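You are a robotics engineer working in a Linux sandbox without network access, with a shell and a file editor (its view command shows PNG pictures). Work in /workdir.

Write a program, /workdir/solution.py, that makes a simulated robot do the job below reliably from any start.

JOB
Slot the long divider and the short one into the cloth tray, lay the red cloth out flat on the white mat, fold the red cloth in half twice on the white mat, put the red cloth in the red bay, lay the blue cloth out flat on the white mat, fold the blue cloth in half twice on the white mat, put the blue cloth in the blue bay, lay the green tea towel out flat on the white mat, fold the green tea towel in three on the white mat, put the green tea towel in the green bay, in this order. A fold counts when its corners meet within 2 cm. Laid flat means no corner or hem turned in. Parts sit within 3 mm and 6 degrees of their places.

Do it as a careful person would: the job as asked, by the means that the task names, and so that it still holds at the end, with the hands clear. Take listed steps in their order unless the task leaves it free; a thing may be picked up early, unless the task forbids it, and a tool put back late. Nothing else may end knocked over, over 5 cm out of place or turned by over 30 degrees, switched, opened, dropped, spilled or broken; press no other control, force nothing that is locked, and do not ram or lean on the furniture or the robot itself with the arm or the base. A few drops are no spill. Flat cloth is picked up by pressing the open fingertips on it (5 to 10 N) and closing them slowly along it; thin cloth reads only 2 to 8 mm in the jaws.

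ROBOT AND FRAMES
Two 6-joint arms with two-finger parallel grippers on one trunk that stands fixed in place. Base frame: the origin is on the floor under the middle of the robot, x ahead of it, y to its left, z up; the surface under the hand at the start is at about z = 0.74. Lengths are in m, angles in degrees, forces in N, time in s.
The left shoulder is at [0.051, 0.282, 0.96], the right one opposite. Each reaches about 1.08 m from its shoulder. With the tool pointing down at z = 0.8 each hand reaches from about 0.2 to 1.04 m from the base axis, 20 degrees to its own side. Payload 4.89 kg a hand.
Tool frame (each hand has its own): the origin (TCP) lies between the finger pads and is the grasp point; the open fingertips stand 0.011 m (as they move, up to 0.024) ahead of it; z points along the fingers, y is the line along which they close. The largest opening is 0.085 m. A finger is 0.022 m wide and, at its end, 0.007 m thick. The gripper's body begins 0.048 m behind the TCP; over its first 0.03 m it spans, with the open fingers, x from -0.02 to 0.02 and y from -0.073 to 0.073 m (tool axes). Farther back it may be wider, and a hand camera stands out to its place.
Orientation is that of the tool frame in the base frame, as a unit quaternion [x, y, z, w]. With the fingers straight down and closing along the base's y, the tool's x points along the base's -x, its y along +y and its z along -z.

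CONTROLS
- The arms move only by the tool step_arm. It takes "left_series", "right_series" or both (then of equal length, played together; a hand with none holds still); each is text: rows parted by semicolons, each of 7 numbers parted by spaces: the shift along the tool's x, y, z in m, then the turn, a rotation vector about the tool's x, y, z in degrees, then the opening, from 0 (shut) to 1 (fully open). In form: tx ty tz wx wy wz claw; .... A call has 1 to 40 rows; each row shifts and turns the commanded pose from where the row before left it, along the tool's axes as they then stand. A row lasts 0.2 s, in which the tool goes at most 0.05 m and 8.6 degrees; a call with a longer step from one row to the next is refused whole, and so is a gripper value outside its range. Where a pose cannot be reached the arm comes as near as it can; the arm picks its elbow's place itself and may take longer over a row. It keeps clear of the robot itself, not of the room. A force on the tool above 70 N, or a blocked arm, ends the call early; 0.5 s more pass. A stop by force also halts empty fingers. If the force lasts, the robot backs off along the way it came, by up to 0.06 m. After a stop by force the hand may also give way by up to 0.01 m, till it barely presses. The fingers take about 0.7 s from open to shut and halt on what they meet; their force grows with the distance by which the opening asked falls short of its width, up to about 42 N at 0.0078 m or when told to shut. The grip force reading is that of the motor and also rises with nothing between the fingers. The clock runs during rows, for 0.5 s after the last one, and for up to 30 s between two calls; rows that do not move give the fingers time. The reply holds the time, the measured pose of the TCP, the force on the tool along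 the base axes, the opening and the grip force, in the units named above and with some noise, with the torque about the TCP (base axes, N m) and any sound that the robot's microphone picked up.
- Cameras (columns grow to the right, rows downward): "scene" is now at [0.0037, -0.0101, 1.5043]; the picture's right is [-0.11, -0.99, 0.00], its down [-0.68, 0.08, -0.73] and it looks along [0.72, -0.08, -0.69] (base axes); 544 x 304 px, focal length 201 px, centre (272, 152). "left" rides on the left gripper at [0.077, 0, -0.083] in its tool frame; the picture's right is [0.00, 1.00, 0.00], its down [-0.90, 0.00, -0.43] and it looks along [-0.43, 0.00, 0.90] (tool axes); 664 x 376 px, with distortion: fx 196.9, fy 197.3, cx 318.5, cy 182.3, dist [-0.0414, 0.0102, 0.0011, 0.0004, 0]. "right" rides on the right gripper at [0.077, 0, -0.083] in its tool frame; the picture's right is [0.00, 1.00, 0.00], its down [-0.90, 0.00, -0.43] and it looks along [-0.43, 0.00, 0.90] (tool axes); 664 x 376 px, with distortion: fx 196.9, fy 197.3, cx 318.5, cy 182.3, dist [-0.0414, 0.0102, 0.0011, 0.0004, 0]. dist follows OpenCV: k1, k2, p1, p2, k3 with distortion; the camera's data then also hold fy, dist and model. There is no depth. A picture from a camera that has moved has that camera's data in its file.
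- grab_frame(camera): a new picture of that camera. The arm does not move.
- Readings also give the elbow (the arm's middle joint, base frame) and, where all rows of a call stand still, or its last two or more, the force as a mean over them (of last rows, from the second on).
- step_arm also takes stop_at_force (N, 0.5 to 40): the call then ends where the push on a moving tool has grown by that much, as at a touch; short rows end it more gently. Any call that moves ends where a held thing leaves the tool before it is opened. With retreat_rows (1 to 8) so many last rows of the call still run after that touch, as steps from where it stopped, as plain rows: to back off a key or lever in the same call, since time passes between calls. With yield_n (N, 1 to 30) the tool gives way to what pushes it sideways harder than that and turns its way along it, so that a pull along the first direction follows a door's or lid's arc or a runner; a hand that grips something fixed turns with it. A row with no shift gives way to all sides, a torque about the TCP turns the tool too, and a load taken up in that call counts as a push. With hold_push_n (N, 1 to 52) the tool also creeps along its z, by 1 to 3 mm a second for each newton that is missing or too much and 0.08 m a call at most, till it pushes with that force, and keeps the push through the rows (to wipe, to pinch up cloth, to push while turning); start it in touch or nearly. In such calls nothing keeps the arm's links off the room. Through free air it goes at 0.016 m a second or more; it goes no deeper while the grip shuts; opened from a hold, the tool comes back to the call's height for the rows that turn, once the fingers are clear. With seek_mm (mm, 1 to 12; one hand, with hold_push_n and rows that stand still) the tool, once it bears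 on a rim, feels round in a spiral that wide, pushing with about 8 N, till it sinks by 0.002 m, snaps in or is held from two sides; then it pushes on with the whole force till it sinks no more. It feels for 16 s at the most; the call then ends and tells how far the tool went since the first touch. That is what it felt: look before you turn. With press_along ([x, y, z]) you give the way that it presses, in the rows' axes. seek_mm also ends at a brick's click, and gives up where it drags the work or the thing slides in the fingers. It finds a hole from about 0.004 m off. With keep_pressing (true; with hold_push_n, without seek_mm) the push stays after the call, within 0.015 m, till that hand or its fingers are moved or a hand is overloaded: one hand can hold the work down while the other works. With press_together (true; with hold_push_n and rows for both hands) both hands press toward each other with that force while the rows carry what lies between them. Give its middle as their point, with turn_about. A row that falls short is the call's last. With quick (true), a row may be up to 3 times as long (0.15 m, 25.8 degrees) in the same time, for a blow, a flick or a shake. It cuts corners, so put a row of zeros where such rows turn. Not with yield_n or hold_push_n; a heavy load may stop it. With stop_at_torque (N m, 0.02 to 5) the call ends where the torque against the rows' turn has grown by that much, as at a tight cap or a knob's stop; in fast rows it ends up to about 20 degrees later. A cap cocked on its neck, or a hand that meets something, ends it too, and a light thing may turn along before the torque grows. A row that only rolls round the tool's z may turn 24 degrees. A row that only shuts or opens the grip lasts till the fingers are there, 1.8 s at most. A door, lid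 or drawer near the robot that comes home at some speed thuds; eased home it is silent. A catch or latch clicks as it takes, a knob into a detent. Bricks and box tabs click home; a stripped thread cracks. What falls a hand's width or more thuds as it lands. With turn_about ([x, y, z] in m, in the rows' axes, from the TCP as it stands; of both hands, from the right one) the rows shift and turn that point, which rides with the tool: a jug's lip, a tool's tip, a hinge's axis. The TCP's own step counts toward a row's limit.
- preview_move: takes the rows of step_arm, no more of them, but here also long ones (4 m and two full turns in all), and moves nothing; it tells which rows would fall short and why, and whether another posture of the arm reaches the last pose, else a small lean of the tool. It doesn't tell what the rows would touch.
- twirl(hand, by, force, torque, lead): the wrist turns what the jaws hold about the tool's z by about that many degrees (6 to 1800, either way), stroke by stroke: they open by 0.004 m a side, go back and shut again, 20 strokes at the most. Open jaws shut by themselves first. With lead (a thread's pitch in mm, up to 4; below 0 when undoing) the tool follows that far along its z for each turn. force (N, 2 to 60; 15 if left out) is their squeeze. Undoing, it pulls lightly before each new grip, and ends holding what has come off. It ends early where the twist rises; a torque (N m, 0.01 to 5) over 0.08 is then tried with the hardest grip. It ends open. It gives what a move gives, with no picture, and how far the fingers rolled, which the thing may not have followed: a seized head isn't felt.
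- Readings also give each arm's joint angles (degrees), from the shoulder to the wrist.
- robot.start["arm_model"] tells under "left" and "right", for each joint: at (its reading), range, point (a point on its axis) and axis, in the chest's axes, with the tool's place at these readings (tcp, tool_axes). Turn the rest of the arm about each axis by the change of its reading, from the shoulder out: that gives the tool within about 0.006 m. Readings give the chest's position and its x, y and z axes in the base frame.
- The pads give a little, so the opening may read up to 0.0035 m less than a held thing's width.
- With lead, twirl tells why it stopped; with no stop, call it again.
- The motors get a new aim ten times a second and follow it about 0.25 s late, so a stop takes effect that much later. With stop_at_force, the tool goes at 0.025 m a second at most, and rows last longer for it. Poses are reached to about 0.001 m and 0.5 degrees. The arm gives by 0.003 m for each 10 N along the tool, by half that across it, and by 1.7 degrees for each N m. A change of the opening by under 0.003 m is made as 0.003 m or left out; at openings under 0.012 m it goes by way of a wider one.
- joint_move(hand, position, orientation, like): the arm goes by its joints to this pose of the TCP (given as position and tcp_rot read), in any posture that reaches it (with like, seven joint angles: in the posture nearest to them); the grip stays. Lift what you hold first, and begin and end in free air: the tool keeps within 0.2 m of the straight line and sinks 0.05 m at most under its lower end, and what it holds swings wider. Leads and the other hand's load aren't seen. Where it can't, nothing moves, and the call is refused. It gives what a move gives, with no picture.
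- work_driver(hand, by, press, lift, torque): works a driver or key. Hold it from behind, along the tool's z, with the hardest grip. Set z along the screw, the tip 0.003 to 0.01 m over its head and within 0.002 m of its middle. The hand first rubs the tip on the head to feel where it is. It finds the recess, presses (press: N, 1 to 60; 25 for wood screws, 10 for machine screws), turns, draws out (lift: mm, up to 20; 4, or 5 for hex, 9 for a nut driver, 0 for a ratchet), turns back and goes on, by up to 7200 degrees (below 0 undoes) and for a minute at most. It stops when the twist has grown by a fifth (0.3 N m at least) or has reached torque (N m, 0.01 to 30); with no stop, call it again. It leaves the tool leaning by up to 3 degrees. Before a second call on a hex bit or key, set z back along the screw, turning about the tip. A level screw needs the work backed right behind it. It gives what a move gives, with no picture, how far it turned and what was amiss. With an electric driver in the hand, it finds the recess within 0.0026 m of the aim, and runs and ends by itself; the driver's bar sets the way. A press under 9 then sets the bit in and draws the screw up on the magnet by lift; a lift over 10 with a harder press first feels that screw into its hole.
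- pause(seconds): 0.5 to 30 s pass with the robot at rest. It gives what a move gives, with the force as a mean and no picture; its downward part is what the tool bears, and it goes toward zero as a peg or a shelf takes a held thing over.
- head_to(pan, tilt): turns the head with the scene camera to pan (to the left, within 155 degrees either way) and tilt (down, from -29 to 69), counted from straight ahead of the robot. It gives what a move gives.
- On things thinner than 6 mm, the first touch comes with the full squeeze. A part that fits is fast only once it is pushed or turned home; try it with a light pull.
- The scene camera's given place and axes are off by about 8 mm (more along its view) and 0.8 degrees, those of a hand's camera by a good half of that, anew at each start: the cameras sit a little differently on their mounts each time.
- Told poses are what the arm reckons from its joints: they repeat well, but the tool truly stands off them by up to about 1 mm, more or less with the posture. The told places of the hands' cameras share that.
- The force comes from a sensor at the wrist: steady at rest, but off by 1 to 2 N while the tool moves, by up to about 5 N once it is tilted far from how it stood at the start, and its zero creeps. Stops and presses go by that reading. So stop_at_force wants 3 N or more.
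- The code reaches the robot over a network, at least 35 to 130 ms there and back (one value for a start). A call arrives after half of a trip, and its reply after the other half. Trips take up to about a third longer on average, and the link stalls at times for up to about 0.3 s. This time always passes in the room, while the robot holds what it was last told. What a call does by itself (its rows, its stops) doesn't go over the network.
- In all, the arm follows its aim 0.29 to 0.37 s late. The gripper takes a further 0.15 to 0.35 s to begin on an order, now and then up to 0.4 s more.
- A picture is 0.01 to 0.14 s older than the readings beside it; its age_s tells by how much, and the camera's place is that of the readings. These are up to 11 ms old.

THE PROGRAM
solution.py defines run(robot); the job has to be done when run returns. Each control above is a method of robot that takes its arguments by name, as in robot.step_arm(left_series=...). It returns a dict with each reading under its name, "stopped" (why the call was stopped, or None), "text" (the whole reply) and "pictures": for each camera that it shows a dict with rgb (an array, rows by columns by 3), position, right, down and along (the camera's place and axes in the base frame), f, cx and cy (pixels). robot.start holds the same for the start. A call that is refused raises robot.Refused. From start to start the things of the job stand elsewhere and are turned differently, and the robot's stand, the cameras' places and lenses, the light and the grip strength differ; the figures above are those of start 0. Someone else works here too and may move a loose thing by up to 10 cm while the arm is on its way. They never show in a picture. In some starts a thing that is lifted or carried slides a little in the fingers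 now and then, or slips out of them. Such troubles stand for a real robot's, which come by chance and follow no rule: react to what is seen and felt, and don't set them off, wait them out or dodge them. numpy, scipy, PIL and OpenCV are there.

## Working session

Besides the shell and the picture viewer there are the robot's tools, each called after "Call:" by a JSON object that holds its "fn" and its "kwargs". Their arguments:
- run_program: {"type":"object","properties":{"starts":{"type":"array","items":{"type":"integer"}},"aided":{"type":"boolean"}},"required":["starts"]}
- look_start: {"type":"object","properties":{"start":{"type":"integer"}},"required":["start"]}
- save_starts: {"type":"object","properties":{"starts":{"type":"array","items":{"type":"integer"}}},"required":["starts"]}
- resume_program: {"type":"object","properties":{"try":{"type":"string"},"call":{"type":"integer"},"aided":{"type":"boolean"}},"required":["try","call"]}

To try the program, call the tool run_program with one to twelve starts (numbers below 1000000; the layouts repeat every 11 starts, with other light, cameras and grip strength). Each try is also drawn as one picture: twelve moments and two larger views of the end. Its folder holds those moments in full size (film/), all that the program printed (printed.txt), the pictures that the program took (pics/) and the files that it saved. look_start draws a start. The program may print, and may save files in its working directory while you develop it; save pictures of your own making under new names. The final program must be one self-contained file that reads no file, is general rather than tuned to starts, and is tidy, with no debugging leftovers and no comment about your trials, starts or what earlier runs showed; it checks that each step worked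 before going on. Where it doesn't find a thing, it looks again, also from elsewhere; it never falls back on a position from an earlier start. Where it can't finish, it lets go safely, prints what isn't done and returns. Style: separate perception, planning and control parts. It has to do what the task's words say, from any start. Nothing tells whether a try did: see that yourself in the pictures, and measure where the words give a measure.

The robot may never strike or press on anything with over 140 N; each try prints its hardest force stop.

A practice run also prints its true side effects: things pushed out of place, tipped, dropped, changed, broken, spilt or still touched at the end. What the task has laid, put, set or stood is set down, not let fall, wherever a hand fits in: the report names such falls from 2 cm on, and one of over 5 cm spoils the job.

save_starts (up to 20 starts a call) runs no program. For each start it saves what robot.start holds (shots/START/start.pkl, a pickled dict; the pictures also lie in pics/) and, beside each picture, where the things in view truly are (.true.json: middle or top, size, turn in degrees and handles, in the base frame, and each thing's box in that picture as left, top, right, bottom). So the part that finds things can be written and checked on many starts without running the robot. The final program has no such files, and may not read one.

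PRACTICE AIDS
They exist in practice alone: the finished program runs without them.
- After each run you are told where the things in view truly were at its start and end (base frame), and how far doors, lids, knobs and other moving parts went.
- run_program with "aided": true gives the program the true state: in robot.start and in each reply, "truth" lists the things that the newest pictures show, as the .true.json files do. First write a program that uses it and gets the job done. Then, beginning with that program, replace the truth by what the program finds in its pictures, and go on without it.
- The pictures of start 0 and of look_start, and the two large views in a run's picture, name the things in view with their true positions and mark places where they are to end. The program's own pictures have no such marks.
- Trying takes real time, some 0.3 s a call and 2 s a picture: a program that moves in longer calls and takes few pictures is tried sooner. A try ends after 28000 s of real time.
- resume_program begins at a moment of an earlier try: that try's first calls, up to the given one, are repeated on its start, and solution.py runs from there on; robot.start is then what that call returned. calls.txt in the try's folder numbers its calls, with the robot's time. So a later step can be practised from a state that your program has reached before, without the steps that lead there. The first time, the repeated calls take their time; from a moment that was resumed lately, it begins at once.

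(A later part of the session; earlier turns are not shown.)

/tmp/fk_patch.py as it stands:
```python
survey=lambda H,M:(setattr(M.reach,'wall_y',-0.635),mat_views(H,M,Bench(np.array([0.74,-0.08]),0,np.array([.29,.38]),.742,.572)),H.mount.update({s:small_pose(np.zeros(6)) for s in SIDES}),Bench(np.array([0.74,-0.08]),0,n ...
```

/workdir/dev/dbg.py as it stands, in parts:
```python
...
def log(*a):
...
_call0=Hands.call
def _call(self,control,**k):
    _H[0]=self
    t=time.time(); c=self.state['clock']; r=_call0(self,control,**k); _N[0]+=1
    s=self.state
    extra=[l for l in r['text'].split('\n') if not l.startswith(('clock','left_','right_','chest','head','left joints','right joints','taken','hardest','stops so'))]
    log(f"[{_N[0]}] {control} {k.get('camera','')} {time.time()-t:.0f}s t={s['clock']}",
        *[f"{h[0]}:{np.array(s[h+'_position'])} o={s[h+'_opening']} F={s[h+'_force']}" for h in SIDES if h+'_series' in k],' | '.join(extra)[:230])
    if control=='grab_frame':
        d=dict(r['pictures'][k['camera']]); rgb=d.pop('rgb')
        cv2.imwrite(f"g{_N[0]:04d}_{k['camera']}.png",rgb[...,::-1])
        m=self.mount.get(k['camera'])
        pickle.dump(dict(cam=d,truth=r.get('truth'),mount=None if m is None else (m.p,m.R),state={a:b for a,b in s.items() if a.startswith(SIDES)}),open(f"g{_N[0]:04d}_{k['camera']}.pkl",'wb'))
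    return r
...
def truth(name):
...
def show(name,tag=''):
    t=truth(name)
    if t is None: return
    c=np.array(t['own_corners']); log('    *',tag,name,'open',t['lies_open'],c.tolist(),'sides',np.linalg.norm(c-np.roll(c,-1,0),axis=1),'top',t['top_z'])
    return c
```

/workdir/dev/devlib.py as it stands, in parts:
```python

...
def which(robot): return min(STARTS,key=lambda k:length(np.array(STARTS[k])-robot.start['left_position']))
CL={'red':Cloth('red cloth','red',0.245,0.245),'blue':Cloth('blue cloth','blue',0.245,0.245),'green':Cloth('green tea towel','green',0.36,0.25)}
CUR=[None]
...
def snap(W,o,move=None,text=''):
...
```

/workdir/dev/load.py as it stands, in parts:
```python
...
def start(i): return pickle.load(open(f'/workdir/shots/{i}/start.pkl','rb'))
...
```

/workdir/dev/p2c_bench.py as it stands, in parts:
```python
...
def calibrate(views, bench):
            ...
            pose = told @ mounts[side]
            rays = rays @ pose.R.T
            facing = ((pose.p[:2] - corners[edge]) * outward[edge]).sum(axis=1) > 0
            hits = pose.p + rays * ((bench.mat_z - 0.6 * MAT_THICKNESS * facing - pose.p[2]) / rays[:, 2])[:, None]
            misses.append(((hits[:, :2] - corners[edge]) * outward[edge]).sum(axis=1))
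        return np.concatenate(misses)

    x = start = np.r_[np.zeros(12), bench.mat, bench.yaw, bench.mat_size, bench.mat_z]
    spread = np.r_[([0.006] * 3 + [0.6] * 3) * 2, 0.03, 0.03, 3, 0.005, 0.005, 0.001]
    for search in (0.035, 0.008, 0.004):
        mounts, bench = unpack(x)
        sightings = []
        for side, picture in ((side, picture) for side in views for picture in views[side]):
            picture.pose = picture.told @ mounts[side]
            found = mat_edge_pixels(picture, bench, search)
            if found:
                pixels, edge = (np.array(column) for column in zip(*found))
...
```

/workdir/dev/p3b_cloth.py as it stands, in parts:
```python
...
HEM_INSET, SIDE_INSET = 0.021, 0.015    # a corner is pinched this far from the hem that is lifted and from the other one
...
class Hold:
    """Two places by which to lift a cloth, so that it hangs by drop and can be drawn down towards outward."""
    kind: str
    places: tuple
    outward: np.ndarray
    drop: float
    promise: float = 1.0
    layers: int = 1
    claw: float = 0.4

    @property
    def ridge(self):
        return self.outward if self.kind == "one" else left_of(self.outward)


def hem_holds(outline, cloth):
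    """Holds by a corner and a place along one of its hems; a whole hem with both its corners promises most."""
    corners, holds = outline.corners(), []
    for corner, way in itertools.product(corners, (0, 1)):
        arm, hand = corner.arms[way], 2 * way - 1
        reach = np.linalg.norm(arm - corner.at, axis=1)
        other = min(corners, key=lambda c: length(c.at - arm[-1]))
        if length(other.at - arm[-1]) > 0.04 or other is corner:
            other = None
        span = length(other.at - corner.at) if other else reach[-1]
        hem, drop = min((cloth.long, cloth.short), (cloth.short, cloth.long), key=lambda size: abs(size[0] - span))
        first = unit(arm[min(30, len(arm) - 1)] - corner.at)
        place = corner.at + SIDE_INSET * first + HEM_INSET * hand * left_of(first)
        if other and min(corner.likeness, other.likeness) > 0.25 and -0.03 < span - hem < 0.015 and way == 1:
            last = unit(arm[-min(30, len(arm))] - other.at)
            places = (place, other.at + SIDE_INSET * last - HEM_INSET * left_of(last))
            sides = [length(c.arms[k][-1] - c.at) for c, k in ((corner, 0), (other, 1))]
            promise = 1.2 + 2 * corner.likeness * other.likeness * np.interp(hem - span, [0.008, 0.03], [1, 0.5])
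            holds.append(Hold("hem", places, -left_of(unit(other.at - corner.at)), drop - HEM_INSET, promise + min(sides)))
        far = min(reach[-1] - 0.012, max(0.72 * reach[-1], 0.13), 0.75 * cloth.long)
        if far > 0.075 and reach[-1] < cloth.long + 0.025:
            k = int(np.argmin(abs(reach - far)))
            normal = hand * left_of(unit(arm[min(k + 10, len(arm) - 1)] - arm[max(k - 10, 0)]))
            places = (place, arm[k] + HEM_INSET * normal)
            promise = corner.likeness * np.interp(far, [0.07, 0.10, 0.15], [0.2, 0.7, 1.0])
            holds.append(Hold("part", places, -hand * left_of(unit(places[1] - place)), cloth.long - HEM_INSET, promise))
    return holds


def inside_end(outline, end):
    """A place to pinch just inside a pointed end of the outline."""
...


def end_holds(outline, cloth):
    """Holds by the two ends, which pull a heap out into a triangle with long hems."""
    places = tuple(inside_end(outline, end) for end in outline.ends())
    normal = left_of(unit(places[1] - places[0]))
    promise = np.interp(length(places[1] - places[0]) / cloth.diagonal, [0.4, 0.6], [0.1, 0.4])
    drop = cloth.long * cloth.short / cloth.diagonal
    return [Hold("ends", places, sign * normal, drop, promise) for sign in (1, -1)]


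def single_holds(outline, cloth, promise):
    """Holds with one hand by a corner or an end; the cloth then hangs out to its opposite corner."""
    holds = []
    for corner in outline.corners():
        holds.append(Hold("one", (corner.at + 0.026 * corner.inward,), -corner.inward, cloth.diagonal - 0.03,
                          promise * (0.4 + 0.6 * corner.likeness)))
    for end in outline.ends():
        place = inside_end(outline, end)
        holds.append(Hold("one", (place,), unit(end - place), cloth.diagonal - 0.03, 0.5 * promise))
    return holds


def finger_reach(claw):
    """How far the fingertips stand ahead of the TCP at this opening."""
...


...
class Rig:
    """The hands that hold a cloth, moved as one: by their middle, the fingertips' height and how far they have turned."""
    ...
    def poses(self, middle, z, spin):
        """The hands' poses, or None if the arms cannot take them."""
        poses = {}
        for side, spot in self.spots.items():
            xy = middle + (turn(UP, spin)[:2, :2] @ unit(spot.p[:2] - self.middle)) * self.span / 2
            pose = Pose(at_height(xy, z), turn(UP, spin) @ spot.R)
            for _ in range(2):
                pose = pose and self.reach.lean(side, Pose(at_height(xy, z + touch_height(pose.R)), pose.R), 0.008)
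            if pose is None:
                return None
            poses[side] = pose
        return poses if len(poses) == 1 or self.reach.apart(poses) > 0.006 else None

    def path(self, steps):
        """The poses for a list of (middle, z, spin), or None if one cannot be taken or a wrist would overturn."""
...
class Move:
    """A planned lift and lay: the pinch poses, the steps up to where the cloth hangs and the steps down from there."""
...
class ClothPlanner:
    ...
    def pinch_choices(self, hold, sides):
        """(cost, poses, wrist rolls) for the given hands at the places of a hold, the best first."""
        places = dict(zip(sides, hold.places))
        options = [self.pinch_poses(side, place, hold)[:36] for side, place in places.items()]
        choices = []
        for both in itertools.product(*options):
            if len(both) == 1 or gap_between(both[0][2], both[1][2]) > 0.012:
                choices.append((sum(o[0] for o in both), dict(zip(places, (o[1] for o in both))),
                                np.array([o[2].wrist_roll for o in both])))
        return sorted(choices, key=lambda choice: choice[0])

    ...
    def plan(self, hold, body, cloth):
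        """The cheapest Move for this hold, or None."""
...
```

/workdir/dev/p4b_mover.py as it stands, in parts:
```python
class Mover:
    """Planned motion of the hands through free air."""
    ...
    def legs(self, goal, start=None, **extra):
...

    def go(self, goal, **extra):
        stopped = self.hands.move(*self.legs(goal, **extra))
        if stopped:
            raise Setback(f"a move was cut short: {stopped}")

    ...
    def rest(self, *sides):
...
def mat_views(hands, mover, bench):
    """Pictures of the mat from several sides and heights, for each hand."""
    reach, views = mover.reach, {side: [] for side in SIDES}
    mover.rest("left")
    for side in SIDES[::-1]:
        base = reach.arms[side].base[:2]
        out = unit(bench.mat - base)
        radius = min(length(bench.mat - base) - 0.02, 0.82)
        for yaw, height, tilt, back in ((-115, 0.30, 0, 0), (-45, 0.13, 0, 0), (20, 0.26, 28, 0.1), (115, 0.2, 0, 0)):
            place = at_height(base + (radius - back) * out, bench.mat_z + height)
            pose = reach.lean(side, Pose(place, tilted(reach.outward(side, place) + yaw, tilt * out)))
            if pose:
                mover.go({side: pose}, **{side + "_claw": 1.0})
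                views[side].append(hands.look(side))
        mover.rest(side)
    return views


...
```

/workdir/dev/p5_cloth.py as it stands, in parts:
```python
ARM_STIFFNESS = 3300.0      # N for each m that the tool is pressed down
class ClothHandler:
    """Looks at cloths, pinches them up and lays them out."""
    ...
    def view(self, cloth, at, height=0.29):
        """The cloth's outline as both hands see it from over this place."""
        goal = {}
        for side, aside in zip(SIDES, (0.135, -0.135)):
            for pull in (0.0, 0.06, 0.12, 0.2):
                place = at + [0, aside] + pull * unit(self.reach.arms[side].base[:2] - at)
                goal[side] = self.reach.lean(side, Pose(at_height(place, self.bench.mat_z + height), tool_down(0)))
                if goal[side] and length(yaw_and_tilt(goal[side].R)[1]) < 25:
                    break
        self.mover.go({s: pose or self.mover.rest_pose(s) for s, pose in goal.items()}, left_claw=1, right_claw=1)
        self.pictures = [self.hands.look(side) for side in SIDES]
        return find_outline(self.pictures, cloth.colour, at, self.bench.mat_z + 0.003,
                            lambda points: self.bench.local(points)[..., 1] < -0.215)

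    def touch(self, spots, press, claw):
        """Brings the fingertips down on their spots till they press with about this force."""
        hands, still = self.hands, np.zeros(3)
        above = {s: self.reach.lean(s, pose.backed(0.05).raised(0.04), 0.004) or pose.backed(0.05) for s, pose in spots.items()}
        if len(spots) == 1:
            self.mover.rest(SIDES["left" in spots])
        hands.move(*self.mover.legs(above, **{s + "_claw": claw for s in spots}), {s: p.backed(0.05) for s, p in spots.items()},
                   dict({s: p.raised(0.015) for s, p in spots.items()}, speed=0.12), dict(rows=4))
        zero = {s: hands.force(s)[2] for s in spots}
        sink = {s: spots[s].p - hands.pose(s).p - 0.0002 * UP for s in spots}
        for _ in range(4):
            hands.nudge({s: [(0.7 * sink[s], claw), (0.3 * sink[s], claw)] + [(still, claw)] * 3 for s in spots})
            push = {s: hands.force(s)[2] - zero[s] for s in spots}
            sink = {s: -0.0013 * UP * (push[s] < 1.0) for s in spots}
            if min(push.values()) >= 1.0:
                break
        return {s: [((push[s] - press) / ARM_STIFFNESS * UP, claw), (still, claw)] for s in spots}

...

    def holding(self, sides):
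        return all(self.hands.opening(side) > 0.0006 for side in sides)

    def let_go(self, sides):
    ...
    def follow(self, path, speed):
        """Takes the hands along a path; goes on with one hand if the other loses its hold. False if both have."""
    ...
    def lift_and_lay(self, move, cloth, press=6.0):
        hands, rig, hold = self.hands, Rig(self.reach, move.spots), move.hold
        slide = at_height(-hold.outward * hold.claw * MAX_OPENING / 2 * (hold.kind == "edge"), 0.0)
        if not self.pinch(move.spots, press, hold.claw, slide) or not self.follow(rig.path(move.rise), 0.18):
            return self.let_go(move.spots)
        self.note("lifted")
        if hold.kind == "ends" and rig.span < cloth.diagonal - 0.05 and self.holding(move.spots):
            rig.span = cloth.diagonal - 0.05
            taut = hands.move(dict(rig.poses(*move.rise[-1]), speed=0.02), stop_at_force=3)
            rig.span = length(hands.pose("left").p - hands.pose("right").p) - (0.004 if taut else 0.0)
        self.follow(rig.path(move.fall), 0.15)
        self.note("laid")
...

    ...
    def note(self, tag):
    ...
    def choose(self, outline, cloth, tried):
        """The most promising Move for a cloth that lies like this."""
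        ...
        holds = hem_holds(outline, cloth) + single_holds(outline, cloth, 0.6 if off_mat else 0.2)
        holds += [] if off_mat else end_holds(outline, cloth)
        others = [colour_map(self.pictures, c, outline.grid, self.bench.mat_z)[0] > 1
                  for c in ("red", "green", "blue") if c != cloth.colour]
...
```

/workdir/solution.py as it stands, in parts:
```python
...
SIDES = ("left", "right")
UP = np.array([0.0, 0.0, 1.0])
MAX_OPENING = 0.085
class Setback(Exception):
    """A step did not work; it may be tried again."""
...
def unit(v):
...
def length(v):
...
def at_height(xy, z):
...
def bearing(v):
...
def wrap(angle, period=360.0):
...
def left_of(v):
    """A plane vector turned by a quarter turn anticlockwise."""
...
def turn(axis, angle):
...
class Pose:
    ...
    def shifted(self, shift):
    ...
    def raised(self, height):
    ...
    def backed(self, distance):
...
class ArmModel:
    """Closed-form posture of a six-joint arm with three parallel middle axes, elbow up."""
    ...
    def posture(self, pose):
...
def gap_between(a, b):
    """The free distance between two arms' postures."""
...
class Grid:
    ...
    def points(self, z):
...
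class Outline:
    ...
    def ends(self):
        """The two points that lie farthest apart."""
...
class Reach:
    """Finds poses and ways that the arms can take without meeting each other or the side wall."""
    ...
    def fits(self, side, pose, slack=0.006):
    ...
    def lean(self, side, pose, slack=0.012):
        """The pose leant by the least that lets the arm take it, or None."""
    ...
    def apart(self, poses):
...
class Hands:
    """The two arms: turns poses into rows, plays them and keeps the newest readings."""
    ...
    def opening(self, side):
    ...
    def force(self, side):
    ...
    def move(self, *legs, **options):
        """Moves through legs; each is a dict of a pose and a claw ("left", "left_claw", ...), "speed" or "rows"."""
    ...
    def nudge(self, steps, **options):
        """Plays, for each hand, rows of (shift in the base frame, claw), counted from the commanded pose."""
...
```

View /workdir/v/a.png

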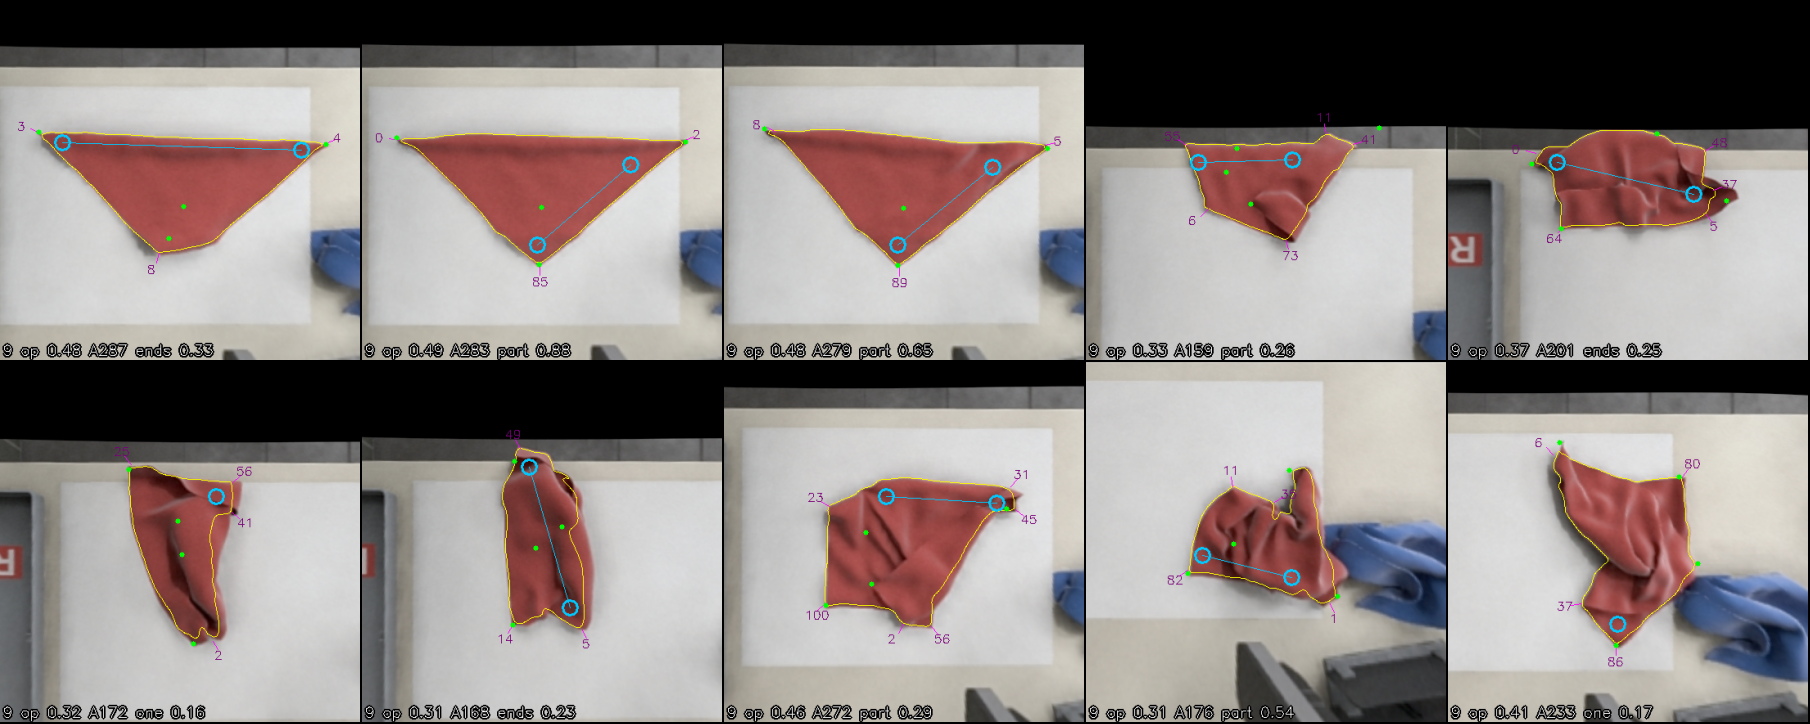

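```bash
cd /workdir; python3 - <<'E'
import re
def sub(f,a,b):
    s=open(f).read(); assert a in s,(f,a); open(f,'w').write(s.replace(a,b))
sub('dev/p4b_mover.py','''        for yaw, height, tilt, back in ((-115, 0.30, 0, 0), (-45, 0.13, 0, 0), (20, 0.26, 28, 0.1), (115, 0.2, 0, 0)):
            place = at_height(base + (radius - back) * out, bench.mat_z + height)
''','''        for yaw, height, tilt, back, aside in ((-115, 0.30, 0, 0, 0), (-45, 0.13, 0, 0, -0.12), (-20, 0.15, 0, 0, 0.12),
                                               (20, 0.26, 28, 0.1, 0), (115, 0.2, 0, 0, 0)):
            place = at_height(base + (radius - back) * out + [0, aside], bench.mat_z + height)
''')
sub('dev/p4b_mover.py','''                mover.go({side: pose}, **{side + "_claw": 1.0})
''','''                mover.go({side: pose}, settle=True, **{side + "_claw": 1.0})
''')
sub('dev/p4b_mover.py','''    def go(self, goal, **extra):
        stopped = self.hands.move(*self.legs(goal, **extra))
''','''    def go(self, goal, settle=False, **extra):
        stopped = self.hands.move(*self.legs(goal, **extra), *[dict(rows=2)] * settle)
''')
sub('dev/p2c_bench.py','0.005, 0.005, 0.001]','0.003, 0.003, 0.0003]')
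s=open('dev/p5_cloth.py').read()
a=s.index('    def touch('); b=s.index('    def holding(')
s=s[:a]+'''    def touch(self, spots, claw):
        """Brings the fingertips down on their spots; returns the force with which each hand then presses."""
        hands, still = self.hands, np.zeros(3)
        above = {s: self.reach.lean(s, pose.backed(0.05).raised(0.04), 0.004) or pose.backed(0.05) for s, pose in spots.items()}
        if len(spots) == 1:
            self.mover.rest(SIDES["left" in spots])
        hands.move(*self.mover.legs(above, **{s + "_claw": claw for s in spots}), {s: p.backed(0.05) for s, p in spots.items()},
                   dict({s: p.raised(0.012) for s, p in spots.items()}, speed=0.12), dict(rows=4))
        zero = {s: hands.force(s)[2] for s in spots}
        sink = {s: spots[s].p - hands.pose(s).p + 0.0001 * UP for s in spots}
        for _ in range(5):
            hands.nudge({s: [(0.7 * sink[s], claw), (0.3 * sink[s], claw)] + [(still, claw)] * 3 for s in spots})
            push = {s: hands.force(s)[2] - zero[s] for s in spots}
            sink = {s: -0.001 * UP * (push[s] < 1.0) for s in spots}
            if min(push.values()) >= 1.0:
                break
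        return push

    def pinch(self, spots, press, claw, slide=np.zeros(3)):
        """Presses the fingertips on the cloth and closes them along it while the hand slides; True if each hand holds cloth.

        The press is eased before the last squeeze, which could otherwise drive the cloth into the mat.
        """
        push, rows = self.touch(spots, claw), {}
        claws = np.linspace(claw, 0.1, max(3, int(claw / 0.08)))
        for s, pose in spots.items():
            sway = 0.0013 * unit(pose.R[:, 0] * [1, 1, 0])
            rises = np.diff(finger_reach(claws)) * abs(pose.R[2, 2])
            closing = [(rise * UP + slide / len(rises), c) for rise, c in zip(rises, claws[1:])] + [(0 * UP, 0.1)] * 2
            rows[s] = [((push[s] - press) / ARM_STIFFNESS * UP, claw), (0 * UP, claw)]
            rows[s] += [(shift + sway * (-1) ** k, c) for k, (shift, c) in enumerate(closing)]
            rows[s] += [((press - 0.5) / ARM_STIFFNESS * UP - sway * (len(closing) % 2), 0.0), (0 * UP, 0.0)]
        self.hands.nudge(rows)
        return self.holding(spots)

'''+s[b:]
s=s.replace('''slide = at_height(-hold.outward * hold.claw * MAX_OPENING / 2 * (hold.kind == "edge"), 0.0)''','''slide = at_height(-hold.outward * hold.slide, 0.0)''')
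s=s.replace("left_claw=1, right_claw=1)","settle=True,\n                      left_claw=1, right_claw=1)")
s=s.replace("        holds += [] if off_mat else end_holds(outline, cloth)\n","        holds += [] if off_mat else tip_holds(outline, cloth)\n")
open('dev/p5_cloth.py','w').write(s)
sub('dev/p3b_cloth.py','    claw: float = 0.4\n','    claw: float = 0.4\n    slide: float = 0.0\n')
s=open('dev/p3b_cloth.py').read()
a=s.index('def end_holds('); b=s.index('def single_holds(')
s=s[:a]+'''def tip_holds(outline, cloth):
    """Holds by a pointed end, which is likely a corner, and a place on the outline some way along."""
    holds, count = [], len(outline.points)
    for end, hand in itertools.product(outline.ends(), (1, -1)):
        first = int(np.argmin(np.linalg.norm(outline.points - end, axis=1)))
        arm = outline.points[(first + hand * np.arange(300)) % count]
        reach = np.linalg.norm(arm - end, axis=1)
        for far in (0.14, 0.17):
            k = int(np.argmax(reach > far))
            if 15 < k < len(arm) - 15:
                along = unit(arm[k + 12] - arm[k - 12])
                places = (inside_end(outline, end), arm[k] + HEM_INSET * hand * left_of(along))
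                promise = 0.45 * np.interp(far / (0.001 * k), [0.8, 0.98], [0.4, 1]) * max(0.0, along @ unit(arm[k] - end))
                holds.append(Hold("part", places, -hand * left_of(unit(places[1] - places[0])), cloth.long - HEM_INSET, promise))
    return holds


'''+s[b:]
s=s.replace("far = min(reach[-1] - 0.012, max(0.72 * reach[-1], 0.13), 0.75 * cloth.long)\n        if far > 0.075","far = min(reach[-1] - 0.012, max(0.72 * reach[-1], 0.14), 0.75 * cloth.long)\n        if far > 0.105")
s=s.replace("np.interp(far, [0.07, 0.10, 0.15], [0.2, 0.7, 1.0])","np.interp(far, [0.10, 0.15], [0.6, 1.0])")
s=s.replace("gap_between(both[0][2], both[1][2]) > 0.012","gap_between(both[0][2], both[1][2]) > 0.025")
s=s.replace("self.reach.apart(poses) > 0.006","self.reach.apart(poses) > 0.018")
open('dev/p3b_cloth.py','w').write(s)
s=open('dev/dbg.py').read()
s=s.replace("' | '.join(extra)[:230])","' | '.join(extra)[:230],_gap(self))")
s=s.replace("def _call(self","""_ARMS={}
def _gap(H):
    if not _ARMS: _ARMS.update({h:ArmModel(H.robot.start['arm_model'][h],np.array(H.robot.start['chest position'])) for h in SIDES})
    a,b=(_ARMS[h].posture(H.pose(h)) for h in SIDES); d=np.linalg.norm(a.balls[:,None]-b.balls[None],axis=2)-a.radii[:,None]-b.radii[None]
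    return f"GAP {d.min():.3f} {tuple(int(i) for i in np.unravel_index(d.argmin(),d.shape))}" if d.min()<0.04 else ''
_EV=[None]
def ev(kind,**k):
    if _EV[0] is None: _EV[0]=open('events.pkl','wb')
    pickle.dump(dict(k,ev=kind,n=_N[0],poses={h:(p.p,p.R) for h,p in _H[0].poses().items()},open={h:_H[0].opening(h) for h in SIDES},truth=_H[0].state.get('truth')),_EV[0]); _EV[0].flush()
def _call(self""",1)
s=s.replace("    t=truth(name)\n    if t is None: return\n","    t=truth(name); ev(tag,colour=name)\n    if t is None: return\n")
open('dev/dbg.py','w').write(s)
E
cat > dev/x9.py <<'E'
import os
RNG=np.random.default_rng(int.from_bytes(os.urandom(4),'little'))
def pick(*a): return a[int(RNG.integers(len(a)))]
def real_setup(robot):
    H=Hands(robot); _H[0]=H; st=robot.start
    reach=Reach({h:ArmModel(st['arm_model'][h],np.array(st['chest position'])) for h in SIDES}); M=Mover(H,reach)
    b=survey(H,M); log('  survey',b,truth('white mat'))
    W=ClothHandler(H,M,b); W.note=lambda tag:show(CUR[0].colour,tag)
    return W
PINCH={'A':(0.015,0.28,0),'B':(0.015,0.45,0.015),'C':(0.012,0.40,0),'E':(0.008,0.45,0),'D':(0.017,0.34,0)}
VAR={}
def variant():
    global HEM_INSET
    VAR.update(pinch=pick(*PINCH),press=pick(2.5,5.0),release=pick('plain','high','roll')); HEM_INSET=PINCH[VAR['pinch']][0]
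def release(self,move,d=None):
    H=self.hands; v=VAR['release'] if move.hold.kind in('hem','part','fold') else 'plain'
    if d is None: d=at_height(turn(UP,move.fall[-1][2])[:2,:2]@move.hold.outward,0)
    S=list(move.spots); P={s:H.pose(s) for s in S}
    if v=='roll':
        Q={s:Pose(P[s].p+0.014*d+0.002*UP,turn(np.cross(UP,d),32)@P[s].R) for s in S}
        if all(self.reach.fits(s,Q[s]) for s in S) and self.reach.apart({**H.poses(),**Q})>0.015:
            return H.move(Q,dict(rows=1),{s+'_claw':0.3 for s in S},dict({s:Q[s].backed(0.03).raised(0.01) for s in S},speed=0.1),dict({s:P[s].raised(0.07) for s in S}))
        VAR['release']=v='plain'
    if v=='plain': return self.let_go(S)
    if v=='high': H.move(dict({s:P[s].raised(0.012).shifted(-0.004*d) for s in S},speed=0.1),dict(rows=1),{s+'_claw':0.9 for s in S},dict(rows=1),{s:P[s].backed(0.06) for s in S})
ClothHandler.release=release
_hh=hem_holds; _th=tip_holds
def _filter(hs,C):
    c=np.array(truth(C.colour)['own_corners'])[:,:2]
    for h in hs:
        h.claw,h.slide=PINCH[VAR['pinch']][1:]
        for p in h.places[:2 if h.kind=='hem' else 1]:
            if not np.linalg.norm(c-p,axis=1).min()<0.04: h.promise*=0.35
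    return hs
def hem_holds(o,C): return _filter(_hh(o,C),C)
def tip_holds(o,C): return _filter(_th(o,C),C)
def corners(C): return np.array(truth(C.colour)['own_corners'])
def spots_for(W,hold):
    ch=[c for sides in itertools.permutations(SIDES) for c in W.planner.pinch_choices(hold,sides)[:1]]
    if not ch: raise Setback('no pose')
    return min(ch,key=lambda c:c[0])[1]
def wipe(W,C,places,d,press,layers,tag):
    H=W.hands; claw=0.3
    spots=spots_for(W,Hold('crease',places,unit(d),0.1,layers=layers,claw=claw)); push=W.touch(spots,claw); W.note('prewipe')
    n=int(length(d)/0.005)
    H.nudge({s:[((push[s]-press)/ARM_STIFFNESS*UP,claw),(0*UP,claw)]+[(at_height(d/n,0),claw)]*n+[(0*UP,claw)] for s in spots})
    H.move({s:H.pose(s).raised(0.05) for s in spots}); ev('wipe',d=d,press=press,layers=layers,tag=tag,push=push); log('   wipe',tag,d,press,push); W.note('wiped')
def near_far(c):
    o=np.argsort(c[:,0]); a,b=o[:2],o[2:]
    return a[np.argsort(c[a,1])],b[np.argsort(c[b,1])]
def fold_tests(W,C,o,work):
    H=W.hands; c=corners(C)[:,:2]; near,far=near_far(c)
    sgn=pick(1,-1) if C.colour=='red' else 0
    if sgn and RNG.random()<0.6:
        k=np.argsort(sgn*c[:,1])[2:]; wipe(W,C,tuple(c[i]+0.04*unit(c.mean(0)-c[i]) for i in k),np.array([0,sgn*0.02]),pick(1.5,4.0),1,'drag')
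        o=W.view(C,work); snap(W,o,None,'dragged'); c=corners(C)[:,:2]
    variant(); src,dst=pick((near,far),(far,near))
    u=unit(c[dst].mean(0)-c[src].mean(0)); v=unit(c[src[1]]-c[src[0]]); L=length(c[dst].mean(0)-c[src].mean(0))
    hold=Hold('fold',(c[src[0]]+HEM_INSET*u+0.015*v,c[src[1]]+HEM_INSET*u-0.015*v),-u,L,claw=PINCH[VAR['pinch']][1],slide=PINCH[VAR['pinch']][2])
    spots=spots_for(W,hold); move=Move(hold,spots,[],[],0); snap(W,o,move,'fold '+VAR['pinch']+VAR['release'])
    if not W.pinch(spots,VAR['press'],hold.claw,at_height(u*hold.slide,0)): W.note('missed'); return W.let_go(spots)
    rig=Rig(W.reach,{s:H.pose(s) for s in spots}); z=W.bench.mat_z; a=c[src].mean(0); h=L/2-0.03
    steps=[(rig.middle+0.01*u,z+0.025,0),(a+u*L*0.3,z+0.72*h,0),(a+u*L/2,z+h,0),(a+u*L*0.68,z+0.72*h,0),(a+u*(L-0.04),z+0.022,0),(a+u*(L-0.03),z+0.008,0)]
    W.follow(rig.path(steps),0.1); W.note('foldlaid'); W.release(move,at_height(u,0)); ev('fold',var=dict(VAR),src=src,dst=dst,u=u); log('   fold',VAR)
    o=W.view(C,work); W.note('folded'); snap(W,o,None,'folded')
    for _ in range(2):
        c=corners(C)[:,:2]; p=pick(1.5,4.0); sg=pick(1,-1)
        wipe(W,C,(c[dst[0]]-0.055*u+0.035*v,c[dst[1]]-0.055*u-0.035*v),u*sg*0.02,p,2,f'top{sg}')
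    o=W.view(C,work); snap(W,o,None,'wiped')
    for _ in range(3):
        c=corners(C)[:,:2]; ins,claw=pick((0.015,0.28),(0.03,0.28),(0.045,0.4)); p=pick(1.0,2.5)
        hold=Hold('hem',(c[src[0]]-ins*u+0.018*v,c[src[1]]-ins*u-0.018*v),u,C.short-ins,layers=2,claw=claw)
        m=W.planner.plan(hold,o.centre,C)
        if m is None: return
        W.note('pretop'); ok=W.pinch(m.spots,p,claw); op=[H.opening(s) for s in m.spots]; P={s:H.pose(s) for s in m.spots}
        if ok: H.move(dict({s:P[s].raised(0.06).shifted(at_height(-0.02*u,0)) for s in P},speed=0.12))
        ev('top',ins=ins,claw=claw,press=p,src=src,dst=dst,op=op); log('   top',ins,claw,p,op); W.note('toplift'); z=corners(C)[:,2]
        if ok and z[dst].max()<0.752:
            rig=Rig(W.reach,m.spots); W.follow(rig.path(m.rise[1:]),0.18); W.follow(rig.path(m.fall),0.15); return W.let_go(P)
        if ok: H.move(dict({s:P[s].raised(0.006) for s in P},speed=0.12))
        W.let_go(P)
def run(robot):
    k=which(robot); log('layout',k); C=CUR[0]=CL['green' if k in (0,3,7,10) else 'red']
    try:
        W=real_setup(robot); H=W.hands
        work=W.bench.mat+[0,np.clip(-0.02-W.bench.mat[1],-0.06,0.06)*(C.colour=='red')]; at=W.bench.mat+([-0.02,0.26] if C.colour=='red' else [-0.04,0.44]); tried=[]; hems=0
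        while time.time()-_T0<1900 and _N[0]<(150 if os.getcwd()=='/tmp/fk' else 9999):
          try:
            o=W.view(C,at); W.note('view'); at=work
            if o is None: log('   none'); at=np.array(truth(C.colour)['centre'][:2]); continue
            op=truth(C.colour)['lies_open']; hems+=op>0.85
            if C.colour=='red' and op>0.93 and hems>=3 or os.getcwd()=='/tmp/fk' and len(tried)==2: hems=0; tried.append('fold'); fold_tests(W,C,o,work); continue
            variant(); m=W.choose(o,C,tried); tried.append(m.hold.kind); snap(W,o,m,f"{k} {VAR['pinch']}{VAR['release'][0]}")
            log('   plan',m.hold.kind,round(m.hold.promise,2),'cost',round(m.cost,2),'spin',round(m.fall[0][2]),'draw',round(wrap(bearing(m.hold.outward)+m.fall[0][2])),list(m.spots),VAR)
            ev('plan',hold=dict(vars(m.hold)),spots={s:(p.p,p.R) for s,p in m.spots.items()},var=dict(VAR),spin=m.fall[0][2])
            W.lift_and_lay(m,C,VAR['press']); ev('done',var=dict(VAR))
          except (Setback,TypeError): log(traceback.format_exc()); W.let_go(SIDES)
    except Exception: log(traceback.format_exc())
    log('real',time.time()-_T0)
E
dev/build.sh dev/dbg.py dev/draw.py dev/devlib.py dev/x9.py; cat /tmp/fk_patch.py >> solution.py; mkdir -p /tmp/flat; cp runs/012_start4/g0088* runs/012_start4/g0089* /tmp/flat/; time python3 dev/fake.py 4 /tmp/flat; grep -v '^\[' /tmp/fk/log.txt | cut -c1-150 | head -70; dev/build.sh dev/dbg.py dev/draw.py dev/devlib.py dev/x9.py
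```

```text
1356 solution.py
layout 4
  survey Bench(mat=array([ 0.74, -0.08]), yaw=0, mat_size=array([0.29, 0.38]), mat_z=0.742, edge_x=0.572) {'name': 'white mat', 'top': [0.74, -0.03, 0
    * view red open 0.95 [[0.857, 0.108, 0.743], [0.614, 0.097, 0.744], [0.621, -0.142, 0.743], [0.856, -0.134, 0.743]] sides [0.243 0.239 0.235 0.242
   plan hem 3.36 cost 0.69 spin -3 draw 90 ['left', 'right'] {'pinch': 'D', 'press': 2.5, 'release': 'plain'}
    * lifted red open 0.95 [[0.857, 0.108, 0.743], [0.614, 0.097, 0.744], [0.621, -0.142, 0.743], [0.856, -0.134, 0.743]] sides [0.243 0.239 0.235 0.2
    * laid red open 0.95 [[0.857, 0.108, 0.743], [0.614, 0.097, 0.744], [0.621, -0.142, 0.743], [0.856, -0.134, 0.743]] sides [0.243 0.239 0.235 0.242
    * view red open 0.95 [[0.857, 0.108, 0.743], [0.614, 0.097, 0.744], [0.621, -0.142, 0.743], [0.856, -0.134, 0.743]] sides [0.243 0.239 0.235 0.242
   plan hem 2.7 cost 0.07 spin 0 draw 0 ['right', 'left'] {'pinch': 'C', 'press': 2.5, 'release': 'roll'}
    * lifted red open 0.95 [[0.857, 0.108, 0.743], [0.614, 0.097, 0.744], [0.621, -0.142, 0.743], [0.856, -0.134, 0.743]] sides [0.243 0.239 0.235 0.2
    * laid red open 0.95 [[0.857, 0.108, 0.743], [0.614, 0.097, 0.744], [0.621, -0.142, 0.743], [0.856, -0.134, 0.743]] sides [0.243 0.239 0.235 0.242
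    * view red open 0.95 [[0.857, 0.108, 0.743], [0.614, 0.097, 0.744], [0.621, -0.142, 0.743], [0.856, -0.134, 0.743]] sides [0.243 0.239 0.235 0.242
    * prewipe red open 0.95 [[0.857, 0.108, 0.743], [0.614, 0.097, 0.744], [0.621, -0.142, 0.743], [0.856, -0.134, 0.743]] sides [0.243 0.239 0.235 0.
   wipe drag [ 0.   -0.02] 1.5 {'right': np.float64(3.6), 'left': np.float64(3.6)}
    * wiped red open 0.95 [[0.857, 0.108, 0.743], [0.614, 0.097, 0.744], [0.621, -0.142, 0.743], [0.856, -0.134, 0.743]] sides [0.243 0.239 0.235 0.24
    * foldlaid red open 0.95 [[0.857, 0.108, 0.743], [0.614, 0.097, 0.744], [0.621, -0.142, 0.743], [0.856, -0.134, 0.743]] sides [0.243 0.239 0.235 0
   fold {'pinch': 'A', 'press': 5.0, 'release': 'plain'}
    * folded red open 0.95 [[0.857, 0.108, 0.743], [0.614, 0.097, 0.744], [0.621, -0.142, 0.743], [0.856, -0.134, 0.743]] sides [0.243 0.239 0.235 0.2
    * prewipe red open 0.95 [[0.857, 0.108, 0.743], [0.614, 0.097, 0.744], [0.621, -0.142, 0.743], [0.856, -0.134, 0.743]] sides [0.243 0.239 0.235 0.
   wipe top-1 [-0.02  -0.001] 1.5 {'right': np.float64(1.0), 'left': np.float64(1.0)}
    * wiped red open 0.95 [[0.857, 0.108, 0.743], [0.614, 0.097, 0.744], [0.621, -0.142, 0.743], [0.856, -0.134, 0.743]] sides [0.243 0.239 0.235 0.24
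    * prewipe red open 0.95 [[0.857, 0.108, 0.743], [0.614, 0.097, 0.744], [0.621, -0.142, 0.743], [0.856, -0.134, 0.743]] sides [0.243 0.239 0.235 0.
   wipe top-1 [-0.02  -0.001] 4.0 {'right': np.float64(1.0), 'left': np.float64(1.0)}
    * wiped red open 0.95 [[0.857, 0.108, 0.743], [0.614, 0.097, 0.744], [0.621, -0.142, 0.743], [0.856, -0.134, 0.743]] sides [0.243 0.239 0.235 0.24
    * pretop red open 0.95 [[0.857, 0.108, 0.743], [0.614, 0.097, 0.744], [0.621, -0.142, 0.743], [0.856, -0.134, 0.743]] sides [0.243 0.239 0.235 0.2
   top 0.015 0.28 2.5 [0.002, 0.002]
    * toplift red open 0.95 [[0.857, 0.108, 0.743], [0.614, 0.097, 0.744], [0.621, -0.142, 0.743], [0.856, -0.134, 0.743]] sides [0.243 0.239 0.235 0.
    * view red open 0.95 [[0.857, 0.108, 0.743], [0.614, 0.097, 0.744], [0.621, -0.142, 0.743], [0.856, -0.134, 0.743]] sides [0.243 0.239 0.235 0.242
   plan hem 1.95 cost 0.07 spin 0 draw 0 ['right', 'left'] {'pinch': 'D', 'press': 5.0, 'release': 'high'}
    * lifted red open 0.95 [[0.857, 0.108, 0.743], [0.614, 0.097, 0.744], [0.621, -0.142, 0.743], [0.856, -0.134, 0.743]] sides [0.243 0.239 0.235 0.2
    * laid red open 0.95 [[0.857, 0.108, 0.743], [0.614, 0.097, 0.744], [0.621, -0.142, 0.743], [0.856, -0.134, 0.743]] sides [0.243 0.239 0.235 0.242
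    * view red open 0.95 [[0.857, 0.108, 0.743], [0.614, 0.097, 0.744], [0.621, -0.142, 0.743], [0.856, -0.134, 0.743]] sides [0.243 0.239 0.235 0.242
   plan hem 2.01 cost 0.07 spin 0 draw 0 ['right', 'left'] {'pinch': 'E', 'press': 5.0, 'release': 'roll'}
    * lifted red open 0.95 [[0.857, 0.108, 0.743], [0.614, 0.097, 0.744], [0.621, -0.142, 0.743], [0.856, -0.134, 0.743]] sides [0.243 0.239 0.235 0.2
    * laid red open 0.95 [[0.857, 0.108, 0.743], [0.614, 0.097, 0.744], [0.621, -0.142, 0.743], [0.856, -0.134, 0.743]] sides [0.243 0.239 0.235 0.242
    * view red open 0.95 [[0.857, 0.108, 0.743], [0.614, 0.097, 0.744], [0.621, -0.142, 0.743], [0.856, -0.134, 0.743]] sides [0.243 0.239 0.235 0.242
    * foldlaid red open 0.95 [[0.857, 0.108, 0.743], [0.614, 0.097, 0.744], [0.621, -0.142, 0.743], [0.856, -0.134, 0.743]] sides [0.243 0.239 0.235 0
   fold {'pinch': 'A', 'press': 2.5, 'release': 'roll'}
    * folded red open 0.95 [[0.857, 0.108, 0.743], [0.614, 0.097, 0.744], [0.621, -0.142, 0.743], [0.856, -0.134, 0.743]] sides [0.243 0.239 0.235 0.2
    * prewipe red open 0.95 [[0.857, 0.108, 0.743], [0.614, 0.097, 0.744], [0.621, -0.142, 0.743], [0.856, -0.134, 0.743]] sides [0.243 0.239 0.235 0.
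   wipe top-1 [0.02  0.001] 1.5 {'right': np.float64(1.0), 'left': np.float64(1.0)}
    * wiped red open 0.95 [[0.857, 0.108, 0.743], [0.614, 0.097, 0.744], [0.621, -0.142, 0.743], [0.856, -0.134, 0.743]] sides [0.243 0.239 0.235 0.24
    * prewipe red open 0.95 [[0.857, 0.108, 0.743], [0.614, 0.097, 0.744], [0.621, -0.142, 0.743], [0.856, -0.134, 0.743]] sides [0.243 0.239 0.235 0.
   wipe top1 [-0.02  -0.001] 4.0 {'right': np.float64(1.0), 'left': np.float64(1.0)}
    * wiped red open 0.95 [[0.857, 0.108, 0.743], [0.614, 0.097, 0.744], [0.621, -0.142, 0.743], [0.856, -0.134, 0.743]] sides [0.243 0.239 0.235 0.24
    * pretop red open 0.95 [[0.857, 0.108, 0.743], [0.614, 0.097, 0.744], [0.621, -0.142, 0.743], [0.856, -0.134, 0.743]] sides [0.243 0.239 0.235 0.2
   top 0.045 0.4 1.0 [0.002, 0.002]
    * toplift red open 0.95 [[0.857, 0.108, 0.743], [0.614, 0.097, 0.744], [0.621, -0.142, 0.743], [0.856, -0.134, 0.743]] sides [0.243 0.239 0.235 0.
    * view red open 0.95 [[0.857, 0.108, 0.743], [0.614, 0.097, 0.744], [0.621, -0.142, 0.743], [0.856, -0.134, 0.743]] sides [0.243 0.239 0.235 0.242
   plan hem 1.72 cost 0.07 spin 0 draw 0 ['right', 'left'] {'pinch': 'D', 'press': 2.5, 'release': 'plain'}
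    * lifted red open 0.95 [[0.857, 0.108, 0.743], [0.614, 0.097, 0.744], [0.621, -0.142, 0.743], [0.856, -0.134, 0.743]] sides [0.243 0.239 0.235 0.2
    * laid red open 0.95 [[0.857, 0.108, 0.743], [0.614, 0.097, 0.744], [0.621, -0.142, 0.743], [0.856, -0.134, 0.743]] sides [0.243 0.239 0.235 0.242
    * view red open 0.95 [[0.857, 0.108, 0.743], [0.614, 0.097, 0.744], [0.621, -0.142, 0.743], [0.856, -0.134, 0.743]] sides [0.243 0.239 0.235 0.242
   plan hem 1.95 cost 0.69 spin -3 draw 90 ['left', 'right'] {'pinch': 'D', 'press': 5.0, 'release': 'high'}
    * lifted red open 0.95 [[0.857, 0.108, 0.743], [0.614, 0.097, 0.744], [0.621, -0.142, 0.743], [0.856, -0.134, 0.743]] sides [0.243 0.239 0.235 0.2
    * laid red open 0.95 [[0.857, 0.108, 0.743], [0.614, 0.097, 0.744], [0.621, -0.142, 0.743], [0.856, -0.134, 0.743]] sides [0.243 0.239 0.235 0.242
real 7.731672286987305
1356 solution.py
real	0m8.235s
user	0m7.960s
sys	0m0.471s
```

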